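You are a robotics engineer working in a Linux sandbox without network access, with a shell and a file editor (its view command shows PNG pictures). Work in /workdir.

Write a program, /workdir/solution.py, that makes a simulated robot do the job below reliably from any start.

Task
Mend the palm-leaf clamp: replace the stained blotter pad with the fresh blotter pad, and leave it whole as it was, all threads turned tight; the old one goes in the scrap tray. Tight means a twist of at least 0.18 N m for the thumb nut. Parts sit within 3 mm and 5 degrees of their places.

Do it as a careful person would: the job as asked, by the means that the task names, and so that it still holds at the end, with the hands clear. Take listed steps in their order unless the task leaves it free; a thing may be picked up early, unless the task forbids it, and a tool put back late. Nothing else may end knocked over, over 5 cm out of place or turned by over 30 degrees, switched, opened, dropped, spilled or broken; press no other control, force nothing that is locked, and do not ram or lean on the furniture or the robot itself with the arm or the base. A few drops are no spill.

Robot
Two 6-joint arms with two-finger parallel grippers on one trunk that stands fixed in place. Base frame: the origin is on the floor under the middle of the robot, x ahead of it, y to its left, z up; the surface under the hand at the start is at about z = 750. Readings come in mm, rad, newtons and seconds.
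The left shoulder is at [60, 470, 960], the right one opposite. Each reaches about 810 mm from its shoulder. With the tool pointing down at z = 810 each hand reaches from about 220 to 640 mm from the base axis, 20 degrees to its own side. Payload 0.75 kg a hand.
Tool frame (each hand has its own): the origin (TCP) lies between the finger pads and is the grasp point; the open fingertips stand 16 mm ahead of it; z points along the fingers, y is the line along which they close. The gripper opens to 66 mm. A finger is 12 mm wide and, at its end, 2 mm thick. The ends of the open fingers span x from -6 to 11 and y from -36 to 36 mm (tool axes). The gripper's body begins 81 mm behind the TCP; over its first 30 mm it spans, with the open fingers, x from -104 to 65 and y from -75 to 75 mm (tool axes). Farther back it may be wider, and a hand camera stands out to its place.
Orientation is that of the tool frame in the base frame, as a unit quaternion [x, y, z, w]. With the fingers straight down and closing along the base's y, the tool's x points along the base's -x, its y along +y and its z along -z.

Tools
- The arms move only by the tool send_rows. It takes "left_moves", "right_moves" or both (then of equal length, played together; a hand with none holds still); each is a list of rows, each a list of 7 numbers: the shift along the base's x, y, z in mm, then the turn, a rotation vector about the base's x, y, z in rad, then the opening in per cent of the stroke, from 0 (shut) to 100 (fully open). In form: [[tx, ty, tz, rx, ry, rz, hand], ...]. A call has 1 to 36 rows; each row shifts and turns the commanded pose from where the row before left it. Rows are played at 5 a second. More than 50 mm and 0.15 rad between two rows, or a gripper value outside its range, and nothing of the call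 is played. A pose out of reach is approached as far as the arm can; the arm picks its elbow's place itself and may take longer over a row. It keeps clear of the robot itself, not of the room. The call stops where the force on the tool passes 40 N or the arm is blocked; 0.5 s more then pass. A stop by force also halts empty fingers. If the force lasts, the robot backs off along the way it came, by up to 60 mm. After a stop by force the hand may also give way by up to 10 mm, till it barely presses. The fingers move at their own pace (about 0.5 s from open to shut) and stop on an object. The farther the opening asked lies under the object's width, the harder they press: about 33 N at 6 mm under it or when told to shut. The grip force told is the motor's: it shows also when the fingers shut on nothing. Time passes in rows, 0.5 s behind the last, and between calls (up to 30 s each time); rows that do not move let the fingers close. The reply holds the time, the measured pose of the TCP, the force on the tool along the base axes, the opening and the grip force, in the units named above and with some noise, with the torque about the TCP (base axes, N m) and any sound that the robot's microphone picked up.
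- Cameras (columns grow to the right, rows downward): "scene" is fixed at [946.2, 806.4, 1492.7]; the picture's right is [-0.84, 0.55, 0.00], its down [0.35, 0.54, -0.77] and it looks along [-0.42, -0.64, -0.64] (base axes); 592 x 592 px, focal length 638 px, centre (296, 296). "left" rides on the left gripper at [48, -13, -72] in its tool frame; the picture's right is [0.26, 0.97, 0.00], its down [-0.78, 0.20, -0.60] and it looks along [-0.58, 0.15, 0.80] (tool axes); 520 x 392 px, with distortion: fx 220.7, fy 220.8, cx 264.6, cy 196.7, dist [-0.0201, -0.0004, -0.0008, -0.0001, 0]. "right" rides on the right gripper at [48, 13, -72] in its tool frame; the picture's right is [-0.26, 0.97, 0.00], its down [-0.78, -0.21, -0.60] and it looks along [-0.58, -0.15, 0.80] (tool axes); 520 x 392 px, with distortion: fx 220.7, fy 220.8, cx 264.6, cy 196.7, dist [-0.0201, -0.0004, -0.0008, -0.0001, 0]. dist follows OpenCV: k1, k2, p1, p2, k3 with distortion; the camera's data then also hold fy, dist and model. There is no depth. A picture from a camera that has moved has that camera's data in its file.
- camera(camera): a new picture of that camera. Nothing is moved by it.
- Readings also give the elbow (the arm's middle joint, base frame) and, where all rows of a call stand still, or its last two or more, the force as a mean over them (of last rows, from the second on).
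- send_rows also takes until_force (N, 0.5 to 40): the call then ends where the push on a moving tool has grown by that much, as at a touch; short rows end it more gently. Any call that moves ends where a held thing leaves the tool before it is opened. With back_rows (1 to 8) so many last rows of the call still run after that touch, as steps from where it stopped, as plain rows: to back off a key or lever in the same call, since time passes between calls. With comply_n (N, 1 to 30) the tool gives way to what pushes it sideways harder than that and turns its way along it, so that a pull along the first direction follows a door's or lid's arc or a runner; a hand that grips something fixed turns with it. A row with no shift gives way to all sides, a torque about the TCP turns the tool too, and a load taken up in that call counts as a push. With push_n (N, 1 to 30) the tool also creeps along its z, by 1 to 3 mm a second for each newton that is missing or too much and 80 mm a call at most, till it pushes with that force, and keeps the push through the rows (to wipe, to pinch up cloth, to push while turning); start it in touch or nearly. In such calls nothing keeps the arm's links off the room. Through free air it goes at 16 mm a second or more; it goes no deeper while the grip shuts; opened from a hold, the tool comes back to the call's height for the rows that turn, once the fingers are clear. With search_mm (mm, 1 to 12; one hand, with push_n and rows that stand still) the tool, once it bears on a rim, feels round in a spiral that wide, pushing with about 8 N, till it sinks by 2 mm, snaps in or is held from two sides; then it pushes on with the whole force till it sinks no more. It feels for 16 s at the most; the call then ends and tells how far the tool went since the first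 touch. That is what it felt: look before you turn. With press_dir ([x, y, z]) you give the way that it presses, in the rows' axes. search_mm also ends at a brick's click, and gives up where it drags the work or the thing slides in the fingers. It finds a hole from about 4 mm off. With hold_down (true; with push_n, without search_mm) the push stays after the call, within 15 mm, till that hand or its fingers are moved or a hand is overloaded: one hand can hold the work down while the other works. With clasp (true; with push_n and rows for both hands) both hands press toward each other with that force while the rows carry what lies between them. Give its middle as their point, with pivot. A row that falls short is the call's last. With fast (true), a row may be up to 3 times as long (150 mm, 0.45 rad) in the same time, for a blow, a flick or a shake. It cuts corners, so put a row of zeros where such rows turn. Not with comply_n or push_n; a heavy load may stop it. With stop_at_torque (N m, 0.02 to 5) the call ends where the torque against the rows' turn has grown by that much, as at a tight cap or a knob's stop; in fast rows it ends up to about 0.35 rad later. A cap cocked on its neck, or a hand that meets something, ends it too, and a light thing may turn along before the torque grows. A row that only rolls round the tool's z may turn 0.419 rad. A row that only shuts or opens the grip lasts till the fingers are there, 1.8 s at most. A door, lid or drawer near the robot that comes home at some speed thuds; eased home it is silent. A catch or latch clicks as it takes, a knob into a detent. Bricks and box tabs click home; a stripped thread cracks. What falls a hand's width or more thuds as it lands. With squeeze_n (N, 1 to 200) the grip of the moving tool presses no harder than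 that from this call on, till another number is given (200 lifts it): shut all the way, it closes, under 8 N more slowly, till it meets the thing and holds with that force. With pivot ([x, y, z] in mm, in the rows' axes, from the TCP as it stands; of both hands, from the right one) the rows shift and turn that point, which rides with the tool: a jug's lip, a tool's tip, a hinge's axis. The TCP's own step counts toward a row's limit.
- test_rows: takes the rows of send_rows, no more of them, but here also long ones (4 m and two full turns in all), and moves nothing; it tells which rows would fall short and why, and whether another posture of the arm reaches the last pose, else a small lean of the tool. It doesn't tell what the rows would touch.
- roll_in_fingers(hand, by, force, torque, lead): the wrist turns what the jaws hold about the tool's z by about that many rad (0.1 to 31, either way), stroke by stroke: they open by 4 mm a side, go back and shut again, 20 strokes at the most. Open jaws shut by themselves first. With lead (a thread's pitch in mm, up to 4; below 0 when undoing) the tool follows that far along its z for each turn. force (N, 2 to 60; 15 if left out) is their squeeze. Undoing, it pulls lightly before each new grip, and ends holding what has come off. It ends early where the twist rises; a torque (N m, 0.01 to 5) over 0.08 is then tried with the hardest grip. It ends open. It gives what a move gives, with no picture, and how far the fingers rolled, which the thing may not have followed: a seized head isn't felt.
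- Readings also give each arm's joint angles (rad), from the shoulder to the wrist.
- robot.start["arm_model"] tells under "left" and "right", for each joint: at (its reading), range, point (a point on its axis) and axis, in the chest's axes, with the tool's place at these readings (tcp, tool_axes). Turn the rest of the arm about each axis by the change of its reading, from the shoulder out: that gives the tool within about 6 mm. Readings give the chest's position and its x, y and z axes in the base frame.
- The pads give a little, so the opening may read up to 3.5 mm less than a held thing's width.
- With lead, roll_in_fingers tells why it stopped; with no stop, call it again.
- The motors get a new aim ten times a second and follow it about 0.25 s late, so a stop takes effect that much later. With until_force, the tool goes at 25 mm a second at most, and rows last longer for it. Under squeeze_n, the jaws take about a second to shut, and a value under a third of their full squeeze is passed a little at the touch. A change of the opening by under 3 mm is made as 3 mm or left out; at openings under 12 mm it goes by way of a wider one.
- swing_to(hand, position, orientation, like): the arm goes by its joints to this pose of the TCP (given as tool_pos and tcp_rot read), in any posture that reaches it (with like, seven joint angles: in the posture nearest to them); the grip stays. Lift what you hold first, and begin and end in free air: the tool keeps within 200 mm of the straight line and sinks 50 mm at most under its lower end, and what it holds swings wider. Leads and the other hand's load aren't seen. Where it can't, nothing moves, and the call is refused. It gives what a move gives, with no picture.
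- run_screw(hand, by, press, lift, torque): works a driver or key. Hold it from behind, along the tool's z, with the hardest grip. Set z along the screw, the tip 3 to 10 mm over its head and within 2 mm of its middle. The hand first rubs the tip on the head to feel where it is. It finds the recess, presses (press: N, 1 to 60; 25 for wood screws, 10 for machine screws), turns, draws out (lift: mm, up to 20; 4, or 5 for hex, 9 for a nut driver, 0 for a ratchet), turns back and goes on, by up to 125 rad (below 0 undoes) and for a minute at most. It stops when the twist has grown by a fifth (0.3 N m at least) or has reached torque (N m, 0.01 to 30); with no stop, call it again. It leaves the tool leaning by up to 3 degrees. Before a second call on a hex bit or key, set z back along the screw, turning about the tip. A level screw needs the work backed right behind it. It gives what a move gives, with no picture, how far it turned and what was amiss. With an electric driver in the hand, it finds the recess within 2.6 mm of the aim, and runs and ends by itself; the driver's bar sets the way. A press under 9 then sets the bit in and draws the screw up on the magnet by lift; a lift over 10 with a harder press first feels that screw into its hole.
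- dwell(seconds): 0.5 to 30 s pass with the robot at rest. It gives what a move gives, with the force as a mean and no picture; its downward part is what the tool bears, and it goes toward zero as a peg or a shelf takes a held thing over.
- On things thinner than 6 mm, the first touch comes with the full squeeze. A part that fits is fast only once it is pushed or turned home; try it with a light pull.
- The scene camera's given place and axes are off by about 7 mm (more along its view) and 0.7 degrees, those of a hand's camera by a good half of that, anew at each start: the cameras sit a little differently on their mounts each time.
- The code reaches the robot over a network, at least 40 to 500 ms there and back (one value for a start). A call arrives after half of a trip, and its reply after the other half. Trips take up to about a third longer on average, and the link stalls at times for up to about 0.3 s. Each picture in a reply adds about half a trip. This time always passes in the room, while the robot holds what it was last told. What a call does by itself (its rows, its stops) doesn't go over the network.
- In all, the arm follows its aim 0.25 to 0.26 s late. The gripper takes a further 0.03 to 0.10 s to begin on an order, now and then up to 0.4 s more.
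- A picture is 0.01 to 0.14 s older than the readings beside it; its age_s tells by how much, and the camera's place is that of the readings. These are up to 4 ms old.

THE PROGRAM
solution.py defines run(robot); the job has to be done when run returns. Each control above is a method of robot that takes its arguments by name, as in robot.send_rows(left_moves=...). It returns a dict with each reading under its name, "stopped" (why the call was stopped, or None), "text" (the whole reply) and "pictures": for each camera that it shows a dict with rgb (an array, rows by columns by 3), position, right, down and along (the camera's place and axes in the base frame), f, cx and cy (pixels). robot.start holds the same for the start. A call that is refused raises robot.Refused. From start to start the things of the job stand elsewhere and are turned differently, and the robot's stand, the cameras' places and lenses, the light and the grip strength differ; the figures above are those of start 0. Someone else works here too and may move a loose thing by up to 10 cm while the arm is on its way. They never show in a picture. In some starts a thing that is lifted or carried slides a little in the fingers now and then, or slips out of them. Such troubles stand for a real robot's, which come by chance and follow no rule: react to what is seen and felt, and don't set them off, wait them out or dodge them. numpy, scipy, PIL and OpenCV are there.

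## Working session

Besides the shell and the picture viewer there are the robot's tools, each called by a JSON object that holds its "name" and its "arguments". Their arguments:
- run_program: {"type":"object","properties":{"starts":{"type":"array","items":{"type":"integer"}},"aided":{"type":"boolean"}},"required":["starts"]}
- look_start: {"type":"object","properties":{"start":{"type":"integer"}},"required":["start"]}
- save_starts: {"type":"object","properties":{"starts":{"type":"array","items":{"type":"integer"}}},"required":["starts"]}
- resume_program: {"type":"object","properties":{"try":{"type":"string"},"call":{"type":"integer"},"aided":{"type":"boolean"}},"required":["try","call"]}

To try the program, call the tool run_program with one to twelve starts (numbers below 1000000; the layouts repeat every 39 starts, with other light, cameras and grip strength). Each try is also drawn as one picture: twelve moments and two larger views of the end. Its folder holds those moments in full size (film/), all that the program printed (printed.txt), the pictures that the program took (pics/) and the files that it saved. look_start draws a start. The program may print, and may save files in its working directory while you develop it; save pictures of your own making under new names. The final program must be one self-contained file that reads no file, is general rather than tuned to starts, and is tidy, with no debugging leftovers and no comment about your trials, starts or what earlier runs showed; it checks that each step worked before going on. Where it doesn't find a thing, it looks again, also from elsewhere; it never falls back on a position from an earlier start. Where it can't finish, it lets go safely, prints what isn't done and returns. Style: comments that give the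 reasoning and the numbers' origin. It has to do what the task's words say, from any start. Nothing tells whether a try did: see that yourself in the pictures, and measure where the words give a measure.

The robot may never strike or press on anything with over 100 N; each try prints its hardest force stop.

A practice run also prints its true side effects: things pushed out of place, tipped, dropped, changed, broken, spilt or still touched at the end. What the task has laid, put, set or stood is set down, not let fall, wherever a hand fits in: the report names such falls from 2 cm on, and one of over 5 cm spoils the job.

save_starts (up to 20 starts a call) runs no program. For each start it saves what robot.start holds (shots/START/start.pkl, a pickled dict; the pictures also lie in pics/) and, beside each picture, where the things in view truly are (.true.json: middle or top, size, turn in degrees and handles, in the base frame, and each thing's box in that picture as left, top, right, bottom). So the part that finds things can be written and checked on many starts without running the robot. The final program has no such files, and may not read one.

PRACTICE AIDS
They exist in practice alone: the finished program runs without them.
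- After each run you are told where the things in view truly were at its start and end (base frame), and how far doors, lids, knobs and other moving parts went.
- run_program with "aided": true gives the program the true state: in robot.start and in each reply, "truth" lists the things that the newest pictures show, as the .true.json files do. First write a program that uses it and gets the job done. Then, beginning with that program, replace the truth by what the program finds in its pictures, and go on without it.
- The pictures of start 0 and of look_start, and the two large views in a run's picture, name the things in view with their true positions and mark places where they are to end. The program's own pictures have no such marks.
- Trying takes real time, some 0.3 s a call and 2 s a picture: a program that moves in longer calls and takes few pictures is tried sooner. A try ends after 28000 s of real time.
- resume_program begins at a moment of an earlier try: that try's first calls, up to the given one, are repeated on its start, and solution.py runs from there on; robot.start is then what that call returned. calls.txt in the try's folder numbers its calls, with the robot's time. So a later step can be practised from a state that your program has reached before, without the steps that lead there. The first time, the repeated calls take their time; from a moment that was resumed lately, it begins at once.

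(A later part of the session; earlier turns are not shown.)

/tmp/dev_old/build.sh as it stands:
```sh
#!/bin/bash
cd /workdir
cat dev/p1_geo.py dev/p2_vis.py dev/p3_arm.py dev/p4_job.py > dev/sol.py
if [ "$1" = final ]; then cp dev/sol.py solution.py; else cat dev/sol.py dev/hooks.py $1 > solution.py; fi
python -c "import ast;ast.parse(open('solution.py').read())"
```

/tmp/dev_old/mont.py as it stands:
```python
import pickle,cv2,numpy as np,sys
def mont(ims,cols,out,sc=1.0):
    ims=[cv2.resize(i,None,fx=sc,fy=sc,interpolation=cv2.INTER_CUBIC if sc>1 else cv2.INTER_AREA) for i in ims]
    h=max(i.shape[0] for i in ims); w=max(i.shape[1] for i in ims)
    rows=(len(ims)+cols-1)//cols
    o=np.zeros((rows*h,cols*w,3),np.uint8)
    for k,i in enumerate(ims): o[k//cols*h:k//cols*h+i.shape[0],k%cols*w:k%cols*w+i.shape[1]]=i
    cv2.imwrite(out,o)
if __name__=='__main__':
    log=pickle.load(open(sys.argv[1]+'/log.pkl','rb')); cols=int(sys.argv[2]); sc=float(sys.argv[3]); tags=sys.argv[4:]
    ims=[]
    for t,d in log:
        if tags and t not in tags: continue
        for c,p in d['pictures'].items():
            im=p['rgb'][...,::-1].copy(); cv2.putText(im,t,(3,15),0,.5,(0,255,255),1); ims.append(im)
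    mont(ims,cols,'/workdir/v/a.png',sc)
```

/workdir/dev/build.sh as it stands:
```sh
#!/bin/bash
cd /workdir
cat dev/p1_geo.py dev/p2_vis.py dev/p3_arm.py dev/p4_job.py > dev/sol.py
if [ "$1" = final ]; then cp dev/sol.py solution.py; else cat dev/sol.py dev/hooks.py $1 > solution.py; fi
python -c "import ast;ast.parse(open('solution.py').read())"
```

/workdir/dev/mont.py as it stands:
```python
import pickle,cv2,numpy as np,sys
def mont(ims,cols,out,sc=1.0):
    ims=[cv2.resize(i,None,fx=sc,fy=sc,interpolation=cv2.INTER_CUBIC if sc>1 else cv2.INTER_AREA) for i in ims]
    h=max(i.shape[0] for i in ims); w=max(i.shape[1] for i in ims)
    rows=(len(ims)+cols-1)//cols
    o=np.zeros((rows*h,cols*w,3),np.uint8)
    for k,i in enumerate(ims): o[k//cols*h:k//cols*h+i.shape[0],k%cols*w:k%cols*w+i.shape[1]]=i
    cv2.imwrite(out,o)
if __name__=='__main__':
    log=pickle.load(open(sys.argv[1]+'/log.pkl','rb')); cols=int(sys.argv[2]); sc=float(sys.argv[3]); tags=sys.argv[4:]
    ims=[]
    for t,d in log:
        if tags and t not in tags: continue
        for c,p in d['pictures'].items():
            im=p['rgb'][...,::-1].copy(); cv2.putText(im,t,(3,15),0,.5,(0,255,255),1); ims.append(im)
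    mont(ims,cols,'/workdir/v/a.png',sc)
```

{"name": "run_program", "arguments": {"starts": [1000,1001,1002,1004,1005,1012,1013,1014,1016,1024,1025,1036], "aided": false}}

```text
start 1000: the program ran to its end; ended at 1104 s after 700 calls; force stops 0; side effects: none; picture: runs/040_start1000/film.png
truly, at the start (base frame, mm): blotter pad middle [410.0, 115.0, 770.0], turned -90.0 degrees; dark leaf bundle middle [410.0, 115.0, 781.0], turned -90.0 degrees; fresh blotter pad middle [528.0, -145.0, 755.0], turned 84.0 degrees; pale leaf bundle middle [410.0, 115.0, 804.0], turned -90.0 degrees; blotter pad middle [410.0, 115.0, 816.0], turned -90.0 degrees; clamp board middle [410.0, 115.0, 829.0], turned -90.0 degrees; thumb nut middle [410.0, 180.0, 845.0], turned -90.0 degrees; thumb nut middle [410.0, 50.0, 845.0], turned -90.0 degrees; stained blotter pad middle [410.0, 115.0, 793.0], turned -90.0 degrees; scrap top [380.0, -225.0, 754.0], turned -90.0 degrees; clamp bed middle [410.0, 115.0, 797.0], turned -90.0 degrees; scrap tray middle [380.0, -225.0, 761.0], turned -90.0 degrees; fanned book middle [680.0, 38.0, 853.0], turned -71.0 degrees; leaflet middle [410.0, 490.0, 883.0], turned -88.0 degrees; toppled book middle [718.0, 226.0, 765.0], turned -174.0 degrees
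truly, at the end (base frame, mm): blotter pad middle [408.0, 117.0, 770.0], turned -90.0 degrees; dark leaf bundle middle [408.0, 117.0, 781.0], turned -90.0 degrees; fresh blotter pad middle [407.0, 118.0, 793.0], turned 90.0 degrees; pale leaf bundle middle [407.0, 117.0, 804.0], turned -90.0 degrees; blotter pad middle [407.0, 119.0, 816.0], turned -90.0 degrees; clamp board middle [408.0, 118.0, 829.0], turned -90.0 degrees; thumb nut middle [408.0, 183.0, 845.0], turned -48.0 degrees; thumb nut middle [408.0, 53.0, 845.0], turned 21.0 degrees; stained blotter pad middle [378.0, -221.0, 759.0], turned -90.0 degrees; scrap top [380.0, -225.0, 754.0], turned -90.0 degrees; leaflet middle [410.0, 490.0, 883.0], turned -88.0 degrees; scrap tray middle [380.0, -225.0, 761.0], turned -90.0 degrees; clamp bed middle [408.0, 118.0, 797.0], turned -90.0 degrees
Trying again: the left arm was stopped (stopped in row 6 (left hand): the held thing left the tool; the commanded pose is now the measured one).

start 1001: the program ran to its end; ended at 1479 s after 889 calls; force stops 0; side effects: pl scrap was pushed out of place; picture: runs/040_start1001/film.png
truly, at the start (base frame, mm): blotter pad middle [460.0, 115.0, 770.0], turned -90.0 degrees; dark leaf bundle middle [460.0, 115.0, 781.0], turned -90.0 degrees; fresh blotter pad middle [560.0, -329.0, 755.0], turned 94.0 degrees; pale leaf bundle middle [460.0, 115.0, 804.0], turned -90.0 degrees; blotter pad middle [460.0, 115.0, 816.0], turned -90.0 degrees; clamp board middle [460.0, 115.0, 829.0], turned -90.0 degrees; thumb nut middle [460.0, 180.0, 845.0], turned -90.0 degrees; thumb nut middle [460.0, 50.0, 845.0], turned -90.0 degrees; stained blotter pad middle [460.0, 115.0, 793.0],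 turned -90.0 degrees; scrap top [429.0, -192.0, 754.0], turned -91.0 degrees; scrap tray middle [429.0, -192.0, 761.0], turned -91.0 degrees; clamp bed middle [460.0, 115.0, 797.0], turned -90.0 degrees; leaflet middle [460.0, 505.0, 883.0], turned -83.0 degrees
truly, at the end (base frame, mm): blotter pad middle [460.0, 116.0, 770.0], turned -90.0 degrees; dark leaf bundle middle [460.0, 116.0, 781.0], turned -90.0 degrees; fresh blotter pad middle [459.0, 117.0, 793.0], turned 90.0 degrees; pale leaf bundle middle [458.0, 116.0, 804.0], turned -90.0 degrees; blotter pad middle [459.0, 117.0, 816.0], turned -91.0 degrees; clamp board middle [459.0, 117.0, 829.0], turned -90.0 degrees; thumb nut middle [460.0, 182.0, 845.0], turned 41.0 degrees; thumb nut middle [459.0, 52.0, 845.0], turned 170.0 degrees; stained blotter pad middle [367.0, -187.0, 759.0], turned -100.0 degrees; scrap top [377.0, -185.0, 754.0], turned -98.0 degrees; scrap tray middle [377.0, -185.0, 761.0], turned -98.0 degrees; leaflet middle [460.0, 505.0, 883.0], turned -83.0 degrees; clamp bed middle [460.0, 117.0, 797.0], turned -90.0 degrees
Trying again: the left hand can't get round the fresh pad.
Trying again: the left hand can't get round the fresh pad.
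Trying again: something is in the way of the right hand.
Trying again: something is in the way of the right hand.
Trying again: something is in the way of the right hand.
Trying again: something is in the way of the right hand.
Trying again: something is in the way of the right hand.

start 1002: the program ran to its end; ended at 715 s after 419 calls; force stops 0; side effects: pl pad wet was dropped, not set down; picture: runs/040_start1002/film.png
truly, at the start (base frame, mm): blotter pad middle [410.0, 15.0, 770.0], turned -90.0 degrees; dark leaf bundle middle [410.0, 15.0, 781.0], turned -90.0 degrees; fresh blotter pad middle [535.0, -145.0, 755.0], turned 87.0 degrees; pale leaf bundle middle [410.0, 15.0, 804.0], turned -90.0 degrees; blotter pad middle [410.0, 15.0, 816.0], turned -90.0 degrees; clamp board middle [410.0, 15.0, 829.0], turned -90.0 degrees; thumb nut middle [410.0, 80.0, 845.0], turned -90.0 degrees; thumb nut middle [410.0, -50.0, 845.0], turned -90.0 degrees; stained blotter pad middle [410.0, 15.0, 793.0], turned -90.0 degrees; scrap top [380.0, -325.0, 754.0], turned -90.0 degrees; scrap tray middle [380.0, -325.0, 761.0], turned -90.0 degrees; clamp bed middle [410.0, 15.0, 797.0], turned -90.0 degrees; fanned book middle [680.0, -62.0, 853.0], turned -71.0 degrees; leaflet middle [442.0, 415.0, 883.0], turned -88.0 degrees
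truly, at the end (base frame, mm): blotter pad middle [411.0, 16.0, 770.0], turned -90.0 degrees; dark leaf bundle middle [411.0, 16.0, 781.0], turned -90.0 degrees; fresh blotter pad middle [535.0, -145.0, 755.0], turned 87.0 degrees; pale leaf bundle middle [254.0, 261.0, 782.0], turned -90.0 degrees; blotter pad middle [254.0, 261.0, 771.0], turned -90.0 degrees; clamp board middle [254.0, 261.0, 758.0], turned -90.0 degrees; thumb nut middle [255.0, 110.0, 758.0], turned 156.0 degrees; thumb nut middle [258.0, -254.0, 758.0], turned -177.0 degrees; stained blotter pad middle [350.0, -16.0, 762.0], turned -90.0 degrees; scrap top [380.0, -325.0, 754.0], turned -90.0 degrees; leaflet middle [442.0, 415.0, 883.0], turned -88.0 degrees; scrap tray middle [380.0, -325.0, 761.0], turned -90.0 degrees; clamp bed middle [410.0, 15.0, 797.0], turned -90.0 degrees
Trying again: the left arm was stopped (stopped in row 7 (left hand): the held thing left the tool; the commanded pose is now the measured one).
Trying again: something is in the way of the right hand.
Trying again: the right hand doesn't get where it is sent.
Trying again: something is in the way of the right hand.
Trying again: something is in the way of the right hand.
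Trying again: something is in the way of the right hand.
Trying again: something is in the way of the right hand.
Trying again: something is in the way of the right hand.
Trying again: something is in the way of the right hand.
Trying again: something is in the way of the right hand.
Giving up: 10 tries weren't enough.  Not done: put the stained pad into the scrap tray; put the fresh pad on; put the pale bundle on; put the top pad on; put the board on; screw the left nut tight; screw the right nut tight; look the clamp over.

start 1004: the program ran to its end; ended at 1297 s after 716 calls; force stops 0; side effects: none; picture: runs/040_start1004/film.png
truly, at the start (base frame, mm): blotter pad middle [460.0, 165.0, 770.0], turned -90.0 degrees; dark leaf bundle middle [460.0, 165.0, 781.0], turned -90.0 degrees; fresh blotter pad middle [560.0, -289.0, 755.0], turned 99.0 degrees; pale leaf bundle middle [460.0, 165.0, 804.0], turned -90.0 degrees; blotter pad middle [460.0, 165.0, 816.0], turned -90.0 degrees; clamp board middle [460.0, 165.0, 829.0], turned -90.0 degrees; thumb nut middle [460.0, 230.0, 845.0], turned -90.0 degrees; thumb nut middle [460.0, 100.0, 845.0], turned -90.0 degrees; stained blotter pad middle [460.0, 165.0, 793.0], turned -90.0 degrees; scrap top [430.0, -175.0, 754.0], turned -90.0 degrees; clamp bed middle [460.0, 165.0, 797.0], turned -90.0 degrees; scrap tray middle [430.0, -175.0, 761.0], turned -90.0 degrees; leaflet middle [462.0, 562.0, 883.0], turned -83.0 degrees; fanned book middle [730.0, 88.0, 853.0], turned -71.0 degrees; toppled book middle [768.0, 276.0, 765.0], turned -174.0 degrees
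truly, at the end (base frame, mm): blotter pad middle [460.0, 165.0, 770.0], turned -90.0 degrees; dark leaf bundle middle [460.0, 165.0, 781.0], turned -90.0 degrees; fresh blotter pad middle [461.0, 164.0, 793.0], turned 90.0 degrees; pale leaf bundle middle [460.0, 166.0, 804.0], turned -90.0 degrees; blotter pad middle [461.0, 165.0, 816.0], turned -90.0 degrees; clamp board middle [459.0, 166.0, 829.0], turned -90.0 degrees; thumb nut middle [460.0, 230.0, 845.0], turned 145.0 degrees; thumb nut middle [460.0, 100.0, 845.0], turned -92.0 degrees; stained blotter pad middle [431.0, -181.0, 759.0], turned -90.0 degrees; scrap top [430.0, -175.0, 754.0], turned -90.0 degrees; scrap tray middle [430.0, -175.0, 761.0], turned -90.0 degrees; leaflet middle [462.0, 562.0, 883.0], turned -83.0 degrees; clamp bed middle [460.0, 165.0, 797.0], turned -90.0 degrees
Trying again: the left arm was stopped (stopped in row 9 (left hand): the held thing left the tool; the commanded pose is now the measured one).
Trying again: the left arm was stopped (stopped in row 11 (left hand): the held thing left the tool; the commanded pose is now the measured one).
Trying again: the right nut has moved to where the hand has no room.

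start 1005: the program ran to its end; ended at 1142 s after 612 calls; force stops 0; side effects: none; picture: runs/040_start1005/film.png
truly, at the start (base frame, mm): blotter pad middle [410.0, 165.0, 770.0], turned -90.0 degrees; dark leaf bundle middle [410.0, 165.0, 781.0], turned -90.0 degrees; fresh blotter pad middle [514.0, -30.0, 755.0], turned -82.0 degrees; pale leaf bundle middle [410.0, 165.0, 804.0], turned -90.0 degrees; blotter pad middle [410.0, 165.0, 816.0], turned -90.0 degrees; clamp board middle [410.0, 165.0, 829.0], turned -90.0 degrees; thumb nut middle [410.0, 230.0, 845.0], turned -90.0 degrees; thumb nut middle [410.0, 100.0, 845.0], turned -90.0 degrees; stained blotter pad middle [410.0, 165.0, 793.0], turned -90.0 degrees; scrap top [380.0, -175.0, 754.0], turned -90.0 degrees; leaflet middle [426.0, 553.0, 883.0], turned -83.0 degrees; clamp bed middle [410.0, 165.0, 797.0], turned -90.0 degrees; scrap tray middle [380.0, -175.0, 761.0], turned -90.0 degrees; fanned book middle [680.0, 88.0, 853.0], turned -71.0 degrees; toppled book middle [718.0, 276.0, 765.0], turned -174.0 degrees; fanned book middle [682.0, 586.0, 846.0], turned -69.0 degrees
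truly, at the end (base frame, mm): blotter pad middle [410.0, 165.0, 770.0], turned -90.0 degrees; dark leaf bundle middle [410.0, 165.0, 781.0], turned -90.0 degrees; fresh blotter pad middle [411.0, 166.0, 793.0], turned -90.0 degrees; pale leaf bundle middle [409.0, 166.0, 804.0], turned -90.0 degrees; blotter pad middle [409.0, 166.0, 816.0], turned -90.0 degrees; clamp board middle [410.0, 166.0, 829.0], turned -90.0 degrees; thumb nut middle [410.0, 230.0, 845.0], turned 130.0 degrees; thumb nut middle [410.0, 100.0, 845.0], turned 116.0 degrees; stained blotter pad middle [377.0, -177.0, 759.0], turned -90.0 degrees; scrap top [380.0, -175.0, 754.0], turned -90.0 degrees; leaflet middle [426.0, 553.0, 883.0], turned -83.0 degrees; scrap tray middle [380.0, -175.0, 761.0], turned -90.0 degrees; clamp bed middle [410.0, 165.0, 797.0], turned -90.0 degrees
Trying again: the right hand can't get round the fresh pad.

start 1012: the program ran to its end; ended at 1666 s after 1027 calls; force stops 1, the hardest at 40 N; side effects: none; picture: runs/040_start1012/film.png
truly, at the start (base frame, mm): blotter pad middle [510.0, 115.0, 770.0], turned -90.0 degrees; dark leaf bundle middle [510.0, 115.0, 781.0], turned -90.0 degrees; fresh blotter pad middle [638.0, -149.0, 755.0], turned -89.0 degrees; pale leaf bundle middle [510.0, 115.0, 804.0], turned -90.0 degrees; blotter pad middle [510.0, 115.0, 816.0], turned -90.0 degrees; clamp board middle [510.0, 115.0, 829.0], turned -90.0 degrees; thumb nut middle [510.0, 180.0, 845.0], turned -90.0 degrees; thumb nut middle [510.0, 50.0, 845.0], turned -90.0 degrees; stained blotter pad middle [510.0, 115.0, 793.0], turned -90.0 degrees; scrap top [480.0, -225.0, 754.0], turned -90.0 degrees; scrap tray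 middle [480.0, -225.0, 761.0], turned -90.0 degrees; clamp bed middle [510.0, 115.0, 797.0], turned -90.0 degrees
truly, at the end (base frame, mm): blotter pad middle [509.0, 116.0, 770.0], turned -91.0 degrees; dark leaf bundle middle [509.0, 116.0, 781.0], turned -91.0 degrees; fresh blotter pad middle [510.0, 116.0, 793.0], turned -91.0 degrees; pale leaf bundle middle [510.0, 117.0, 804.0], turned -91.0 degrees; blotter pad middle [510.0, 115.0, 816.0], turned -91.0 degrees; clamp board middle [510.0, 117.0, 829.0], turned -91.0 degrees; thumb nut middle [510.0, 181.0, 845.0], turned -82.0 degrees; thumb nut middle [508.0, 51.0, 845.0], turned -178.0 degrees; stained blotter pad middle [479.0, -229.0, 759.0], turned -89.0 degrees; scrap top [480.0, -225.0, 754.0], turned -90.0 degrees; scrap tray middle [480.0, -225.0, 761.0], turned -90.0 degrees; leaflet middle [531.0, 513.0, 883.0], turned -94.0 degrees; clamp bed middle [509.0, 116.0, 797.0], turned -91.0 degrees
Trying again: the left hand doesn't get where it is sent.
Trying again: the fresh pad doesn't go onto the posts.
Trying again: the left arm was stopped (stopped in row 13 (left hand): the force on the tool passed its limit at 40 N (the readings are from after the stop); the commanded pose is now the measured one).
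Trying again: the left arm was stopped (stopped in row 7 (left hand): the held thing left the tool; the commanded pose is now the measured one).
Trying again: the left arm was stopped (stopped in row 8 (left hand): the held thing left the tool; the commanded pose is now the measured one).

start 1013: the program ran to its end; ended at 1902 s after 1074 calls; force stops 0; side effects: none; picture: runs/040_start1013/film.png
truly, at the start (base frame, mm): blotter pad middle [460.0, 65.0, 770.0], turned -90.0 degrees; dark leaf bundle middle [460.0, 65.0, 781.0], turned -90.0 degrees; fresh blotter pad middle [567.0, -186.0, 755.0], turned 78.0 degrees; pale leaf bundle middle [460.0, 65.0, 804.0], turned -90.0 degrees; blotter pad middle [460.0, 65.0, 816.0], turned -90.0 degrees; clamp board middle [460.0, 65.0, 829.0], turned -90.0 degrees; thumb nut middle [460.0, 130.0, 845.0], turned -90.0 degrees; thumb nut middle [460.0, 0.0, 845.0], turned -90.0 degrees; stained blotter pad middle [460.0, 65.0, 793.0], turned -90.0 degrees; scrap top [430.0, -275.0, 754.0], turned -90.0 degrees; scrap tray middle [430.0, -275.0, 761.0], turned -90.0 degrees; clamp bed middle [460.0, 65.0, 797.0], turned -90.0 degrees; fanned book middle [730.0, -12.0, 853.0], turned -71.0 degrees; leaflet middle [474.0, 445.0, 883.0], turned -97.0 degrees; fanned book middle [760.0, -352.0, 865.0], turned -53.0 degrees
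truly, at the end (base frame, mm): blotter pad middle [455.0, 66.0, 770.0], turned -93.0 degrees; dark leaf bundle middle [455.0, 66.0, 781.0], turned -93.0 degrees; fresh blotter pad middle [455.0, 65.0, 793.0], turned 87.0 degrees; pale leaf bundle middle [453.0, 66.0, 804.0], turned -93.0 degrees; blotter pad middle [453.0, 66.0, 816.0], turned -93.0 degrees; clamp board middle [454.0, 66.0, 829.0], turned -93.0 degrees; thumb nut middle [458.0, 131.0, 845.0], turned 113.0 degrees; thumb nut middle [451.0, 1.0, 845.0], turned 141.0 degrees; stained blotter pad middle [429.0, -276.0, 759.0], turned -89.0 degrees; scrap top [430.0, -275.0, 754.0], turned -90.0 degrees; leaflet middle [474.0, 445.0, 883.0], turned -97.0 degrees; scrap tray middle [430.0, -275.0, 761.0], turned -90.0 degrees; clamp bed middle [454.0, 66.0, 797.0], turned -93.0 degrees
Trying again: the left hand can't get round the fresh pad.
Trying again: the right nut doesn't take its thread.

start 1014: the program ran to its end; ended at 1605 s after 777 calls; force stops 0; side effects: none; picture: runs/040_start1014/film.png
truly, at the start (base frame, mm): blotter pad middle [410.0, 65.0, 770.0], turned -90.0 degrees; dark leaf bundle middle [410.0, 65.0, 781.0], turned -90.0 degrees; fresh blotter pad middle [494.0, -174.0, 755.0], turned -91.0 degrees; pale leaf bundle middle [410.0, 65.0, 804.0], turned -90.0 degrees; blotter pad middle [410.0, 65.0, 816.0], turned -90.0 degrees; clamp board middle [410.0, 65.0, 829.0], turned -90.0 degrees; thumb nut middle [410.0, 130.0, 845.0], turned -90.0 degrees; thumb nut middle [410.0, 0.0, 845.0], turned -90.0 degrees; stained blotter pad middle [410.0, 65.0, 793.0], turned -90.0 degrees; scrap top [380.0, -275.0, 754.0], turned -90.0 degrees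; clamp bed middle [410.0, 65.0, 797.0], turned -90.0 degrees; scrap tray middle [380.0, -275.0, 761.0], turned -90.0 degrees; leaflet middle [428.0, 453.0, 883.0], turned -91.0 degrees; fanned book middle [680.0, -12.0, 853.0], turned -71.0 degrees; toppled book middle [718.0, 175.0, 765.0], turned -174.0 degrees
truly, at the end (base frame, mm): blotter pad middle [407.0, 67.0, 770.0], turned -90.0 degrees; dark leaf bundle middle [407.0, 67.0, 781.0], turned -90.0 degrees; fresh blotter pad middle [408.0, 68.0, 793.0], turned -90.0 degrees; pale leaf bundle middle [407.0, 67.0, 804.0], turned -90.0 degrees; blotter pad middle [407.0, 66.0, 816.0], turned -90.0 degrees; clamp board middle [408.0, 68.0, 829.0], turned -90.0 degrees; thumb nut middle [408.0, 132.0, 845.0], turned 127.0 degrees; thumb nut middle [408.0, 2.0, 845.0], turned 162.0 degrees; stained blotter pad middle [378.0, -277.0, 759.0], turned -90.0 degrees; scrap top [380.0, -275.0, 754.0], turned -90.0 degrees; leaflet middle [428.0, 453.0, 883.0], turned -91.0 degrees; scrap tray middle [380.0, -275.0, 761.0], turned -90.0 degrees; clamp bed middle [408.0, 67.0, 797.0], turned -90.0 degrees

start 1016: the program ran to its end; ended at 1423 s after 793 calls; force stops 0; side effects: none; picture: runs/040_start1016/film.png
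truly, at the start (base frame, mm): blotter pad middle [510.0, 115.0, 770.0], turned -90.0 degrees; dark leaf bundle middle [510.0, 115.0, 781.0], turned -90.0 degrees; fresh blotter pad middle [583.0, -257.0, 755.0], turned -87.0 degrees; pale leaf bundle middle [510.0, 115.0, 804.0], turned -90.0 degrees; blotter pad middle [510.0, 115.0, 816.0], turned -90.0 degrees; clamp board middle [510.0, 115.0, 829.0], turned -90.0 degrees; thumb nut middle [510.0, 180.0, 845.0], turned -90.0 degrees; thumb nut middle [510.0, 50.0, 845.0], turned -90.0 degrees; stained blotter pad middle [510.0, 115.0, 793.0], turned -90.0 degrees; scrap top [480.0, -225.0, 754.0], turned -90.0 degrees; scrap tray middle [480.0, -225.0, 761.0], turned -90.0 degrees; clamp bed middle [510.0, 115.0, 797.0], turned -90.0 degrees
truly, at the end (base frame, mm): blotter pad middle [509.0, 116.0, 770.0], turned -90.0 degrees; dark leaf bundle middle [509.0, 116.0, 781.0], turned -90.0 degrees; fresh blotter pad middle [510.0, 116.0, 793.0], turned -90.0 degrees; pale leaf bundle middle [509.0, 117.0, 804.0], turned -90.0 degrees; blotter pad middle [510.0, 116.0, 816.0], turned -90.0 degrees; clamp board middle [509.0, 117.0, 829.0], turned -90.0 degrees; thumb nut middle [510.0, 180.0, 845.0], turned 134.0 degrees; thumb nut middle [509.0, 50.0, 845.0], turned 17.0 degrees; stained blotter pad middle [479.0, -227.0, 759.0], turned -90.0 degrees; scrap top [480.0, -225.0, 754.0], turned -90.0 degrees; scrap tray middle [480.0, -225.0, 761.0], turned -90.0 degrees; leaflet middle [521.0, 508.0, 883.0], turned -95.0 degrees; clamp bed middle [510.0, 115.0, 797.0], turned -90.0 degrees
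Trying again: the left arm was stopped (stopped in row 4 (left hand): the held thing left the tool; the commanded pose is now the measured one).
Trying again: the right nut isn't where it was.

start 1024: the program ran to its end; ended at 1138 s after 663 calls; force stops 0; side effects: none; picture: runs/040_start1024/film.png
truly, at the start (base frame, mm): blotter pad middle [410.0, 115.0, 770.0], turned -90.0 degrees; dark leaf bundle middle [410.0, 115.0, 781.0], turned -90.0 degrees; fresh blotter pad middle [508.0, -231.0, 755.0], turned -78.0 degrees; pale leaf bundle middle [410.0, 115.0, 804.0], turned -90.0 degrees; blotter pad middle [410.0, 115.0, 816.0], turned -90.0 degrees; clamp board middle [410.0, 115.0, 829.0], turned -90.0 degrees; thumb nut middle [410.0, 180.0, 845.0], turned -90.0 degrees; thumb nut middle [410.0, 50.0, 845.0], turned -90.0 degrees; stained blotter pad middle [410.0, 115.0, 793.0], turned -90.0 degrees; scrap top [380.0, -225.0, 754.0], turned -90.0 degrees; scrap tray middle [380.0, -225.0, 761.0], turned -90.0 degrees; clamp bed middle [410.0, 115.0, 797.0], turned -90.0 degrees; fanned book middle [680.0, 38.0, 853.0], turned -71.0 degrees; leaflet middle [408.0, 508.0, 883.0], turned -99.0 degrees; fanned book middle [710.0, -302.0, 865.0], turned -53.0 degrees
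truly, at the end (base frame, mm): blotter pad middle [408.0, 117.0, 770.0], turned -91.0 degrees; dark leaf bundle middle [408.0, 117.0, 781.0], turned -91.0 degrees; fresh blotter pad middle [407.0, 117.0, 793.0], turned -91.0 degrees; pale leaf bundle middle [408.0, 118.0, 804.0], turned -91.0 degrees; blotter pad middle [406.0, 118.0, 816.0], turned -91.0 degrees; clamp board middle [407.0, 117.0, 829.0], turned -91.0 degrees; thumb nut middle [409.0, 182.0, 845.0], turned -17.0 degrees; thumb nut middle [407.0, 52.0, 845.0], turned 33.0 degrees; stained blotter pad middle [378.0, -227.0, 759.0], turned -90.0 degrees; scrap top [380.0, -225.0, 754.0], turned -90.0 degrees; leaflet middle [408.0, 508.0, 883.0], turned -99.0 degrees; scrap tray middle [380.0, -225.0, 761.0], turned -90.0 degrees; clamp bed middle [408.0, 117.0, 797.0], turned -91.0 degrees

start 1025: the program ran to its end; ended at 1850 s after 894 calls; force stops 0; side effects: none; picture: runs/040_start1025/film.png
truly, at the start (base frame, mm): blotter pad middle [510.0, 165.0, 770.0], turned -90.0 degrees; dark leaf bundle middle [510.0, 165.0, 781.0], turned -90.0 degrees; fresh blotter pad middle [614.0, -194.0, 755.0], turned -84.0 degrees; pale leaf bundle middle [510.0, 165.0, 804.0], turned -90.0 degrees; blotter pad middle [510.0, 165.0, 816.0], turned -90.0 degrees; clamp board middle [510.0, 165.0, 829.0], turned -90.0 degrees; thumb nut middle [510.0, 230.0, 845.0], turned -90.0 degrees; thumb nut middle [510.0, 100.0, 845.0], turned -90.0 degrees; stained blotter pad middle [510.0, 165.0, 793.0], turned -90.0 degrees; scrap top [480.0, -175.0, 754.0], turned -90.0 degrees; scrap tray middle [480.0, -175.0, 761.0], turned -90.0 degrees; clamp bed middle [510.0, 165.0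, 797.0], turned -90.0 degrees
truly, at the end (base frame, mm): blotter pad middle [511.0, 163.0, 770.0], turned -90.0 degrees; dark leaf bundle middle [511.0, 163.0, 781.0], turned -90.0 degrees; fresh blotter pad middle [511.0, 163.0, 793.0], turned -90.0 degrees; pale leaf bundle middle [511.0, 162.0, 804.0], turned -90.0 degrees; blotter pad middle [510.0, 162.0, 816.0], turned -90.0 degrees; clamp board middle [510.0, 163.0, 829.0], turned -91.0 degrees; thumb nut middle [510.0, 228.0, 845.0], turned 124.0 degrees; thumb nut middle [510.0, 98.0, 845.0], turned 123.0 degrees; stained blotter pad middle [481.0, -178.0, 759.0], turned -90.0 degrees; scrap top [480.0, -175.0, 754.0], turned -90.0 degrees; scrap tray middle [480.0, -175.0, 761.0], turned -90.0 degrees; leaflet middle [523.0, 545.0, 883.0], turned -92.0 degrees; clamp bed middle [510.0, 163.0, 797.0], turned -90.0 degrees
Trying again: the right nut isn't made out in the fingers.

start 1036: the program ran to its end; ended at 1860 s after 928 calls; force stops 0; side effects: pl bed was pushed out of place; picture: runs/040_start1036/film.png
truly, at the start (base frame, mm): blotter pad middle [410.0, -35.0, 770.0], turned -90.0 degrees; dark leaf bundle middle [410.0, -35.0, 781.0], turned -90.0 degrees; fresh blotter pad middle [544.0, -368.0, 755.0], turned -90.0 degrees; pale leaf bundle middle [410.0, -35.0, 804.0], turned -90.0 degrees; blotter pad middle [410.0, -35.0, 816.0], turned -90.0 degrees; clamp board middle [410.0, -35.0, 829.0], turned -90.0 degrees; thumb nut middle [410.0, 30.0, 845.0], turned -90.0 degrees; thumb nut middle [410.0, -100.0, 845.0], turned -90.0 degrees; stained blotter pad middle [410.0, -35.0, 793.0], turned -90.0 degrees; scrap top [380.0, -375.0, 754.0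], turned -90.0 degrees; clamp bed middle [410.0, -35.0, 797.0], turned -90.0 degrees; leaflet middle [425.0, 357.0, 883.0], turned -85.0 degrees; scrap tray middle [380.0, -375.0, 761.0], turned -90.0 degrees; fanned book middle [680.0, -112.0, 853.0], turned -71.0 degrees; toppled book middle [718.0, 75.0, 765.0], turned -174.0 degrees
truly, at the end (base frame, mm): blotter pad middle [428.0, 105.0, 770.0], turned -84.0 degrees; dark leaf bundle middle [429.0, 105.0, 781.0], turned -85.0 degrees; fresh blotter pad middle [371.0, 41.0, 755.0], turned -84.0 degrees; pale leaf bundle middle [255.0, -247.0, 782.0], turned -90.0 degrees; blotter pad middle [255.0, -248.0, 771.0], turned -90.0 degrees; clamp board middle [254.0, -249.0, 758.0], turned -91.0 degrees; thumb nut middle [253.0, -96.0, 758.0], turned -156.0 degrees; stained blotter pad middle [380.0, -376.0, 759.0], turned -90.0 degrees; scrap top [380.0, -375.0, 754.0], turned -90.0 degrees; scrap tray middle [380.0, -375.0, 761.0], turned -90.0 degrees; leaflet middle [431.0, 455.0, 883.0], turned -86.0 degrees; clamp bed middle [428.0, 105.0, 797.0], turned -85.0 degrees
Trying again: the right arm was stopped (stopped in row 6 (right hand): the held thing left the tool; the commanded pose is now the measured one).
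Trying again: the right hand doesn't get where it is sent.
Trying again: the fresh pad isn't seen in its place.
Trying again: the fresh pad isn't seen in its place.
Trying again: the right hand doesn't get where it is sent.
Trying again: the fresh pad isn't seen in its place.
Trying again: the hand can't get at the fresh pad.
Trying again: the fresh pad isn't seen in its place.
Trying again: the fresh pad isn't seen in its place.
Trying again: the fresh pad isn't seen in its place.
Trying again: the left hand can't get round the fresh pad.
Giving up: 10 tries weren't enough.  Not done: put the fresh pad on; put the pale bundle on; put the top pad on; put the board on; screw the left nut tight; screw the right nut tight; look the clamp over.
```

```bash
cd /workdir
ls runs/040_start1001 runs/040_start1001/pics | head -20; head -c 1500 runs/040_start1001/calls.txt; ls runs/040_start1001/pics | wc -l; cat dev/pics.py
```

```text
runs/040_start1001:
calls.txt
film
film.png
pics
printed.txt
solution.py

runs/040_start1001/pics:
000_left.json
000_left.png
000_right.json
000_right.png
000_scene.json
000_scene.png
002_left.json
002_left.png
004_left.json
004_left.png
006_left.json
1 1.5 s swing_to
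2 1.6 s camera
3 2.9 s swing_to
4 3.0 s camera
5 4.2 s swing_to
6 4.3 s camera
7 6.0 s swing_to
8 6.1 s camera
9 7.4 s swing_to
10 7.5 s camera
11 8.7 s swing_to
12 8.8 s camera
13 11.8 s send_rows
14 11.9 s camera
15 14.5 s send_rows
16 14.6 s camera
17 18.2 s send_rows
18 18.3 s camera
19 20.5 s send_rows
20 20.6 s camera
21 25.4 s send_rows
22 25.5 s camera
23 27.9 s send_rows
24 28.0 s camera
25 31.1 s send_rows
26 31.2 s camera
27 34.3 s send_rows
28 37.6 s send_rows
29 37.8 s camera
30 42.0 s send_rows
31 42.2 s camera
32 45.0 s send_rows
33 45.1 s camera
34 46.9 s send_rows
35 47.0 s camera
36 48.8 s send_rows
37 48.8 s camera
38 52.5 s send_rows
39 60.4 s send_rows
40 61.4 s send_rows
41 61.5 s camera
42 64.2 s send_rows
43 66.9 s send_rows
44 67.0 s camera
45 70.6 s send_rows
46 70.7 s camera
47 72.0 s send_rows
48 74.6 s send_rows
49 75.7 s send_rows
50 77.8 s send_rows
51 77.9 s camera
52 79.0 s send_rows
53 81.3 s send_rows
54 82.3 s send_rows
55 84.6 s send_rows
56 84.7 s camera
57 85.8 s send_rows
58 88.0 s send_rows
59 89.0 s send_rows
60 91.2 s send_rows
61 91.3 s camera
62 92.4 s send_rows
63 94.7 s send_rows
64 95.7 s send_rows
65 97.9 s send_rows
66 98.0 s camera
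67 99.1 s send_rows
68 101.3 s send_rows
69 102.3 s send_rows
70 104.5 s send_rows
71 104.6 s camera
72 105.7 s send_rows
73 107.9 s send_rows
74 108.9 s send_rows
75 111.2 s send_rows
76 111.3 s camera
77 112.5 s send_rows
78 114.7 s send_rows
79 115.7 s send_rows
80 117.9 s send_496
"""pics.py RUN cols scale [call numbers...] -> v/a.png (pictures of a run, labelled by camera-call number)"""
import sys,glob,cv2,re
sys.path.insert(0,'/workdir/dev')
from mont import mont
run=sorted(glob.glob('/workdir/runs/'+sys.argv[1]+'*'))[0]; cols=int(sys.argv[2]); sc=float(sys.argv[3]); want=[int(a) for a in sys.argv[4:]]
fs=[f for f in sorted(glob.glob(run+'/pics/*.png'),key=lambda f:int(f.split('/')[-1].split('_')[0])) if not f.split('/')[-1].startswith('000')]
calls=[int(l.split()[0]) for l in open(run+'/calls.txt') if l.strip().endswith('camera')]
calls=calls[len(calls)-len(fs):] if len(calls)>=len(fs) else calls
ims=[]
for c,f in zip(calls,fs):
    if want and c not in want: continue
    im=cv2.imread(f); cv2.putText(im,f'{c} {f.split("_")[-1][0]}',(3,18),0,.6,(0,255,255),2); ims.append(im)
mont(ims,cols,'/workdir/v/a.png',sc)
```

View /workdir/runs/040_start1001/film.png

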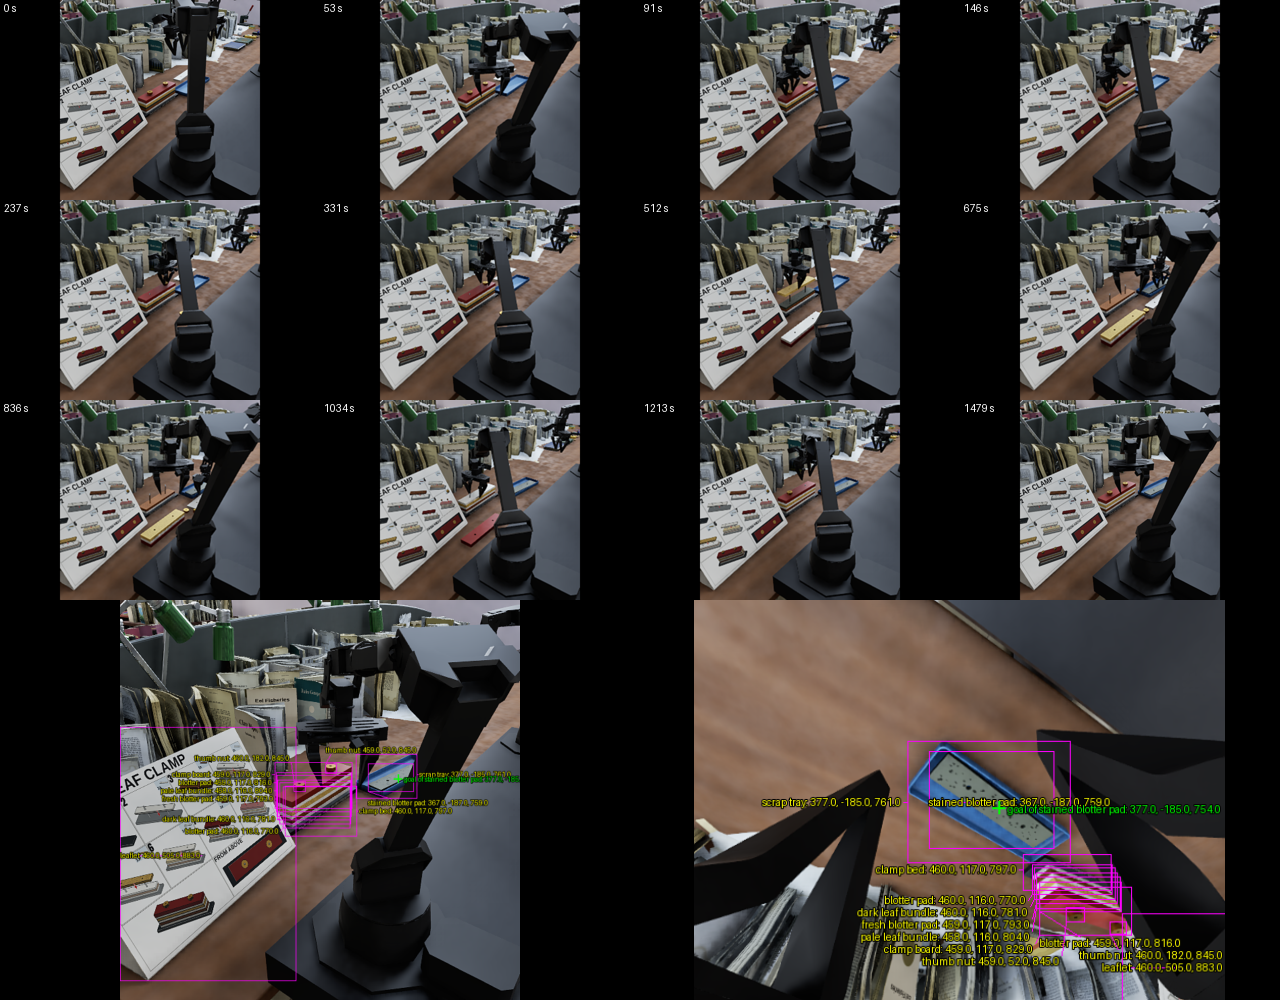

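```bash
cd /workdir && dev/build.sh
```

```text
(no output)
```

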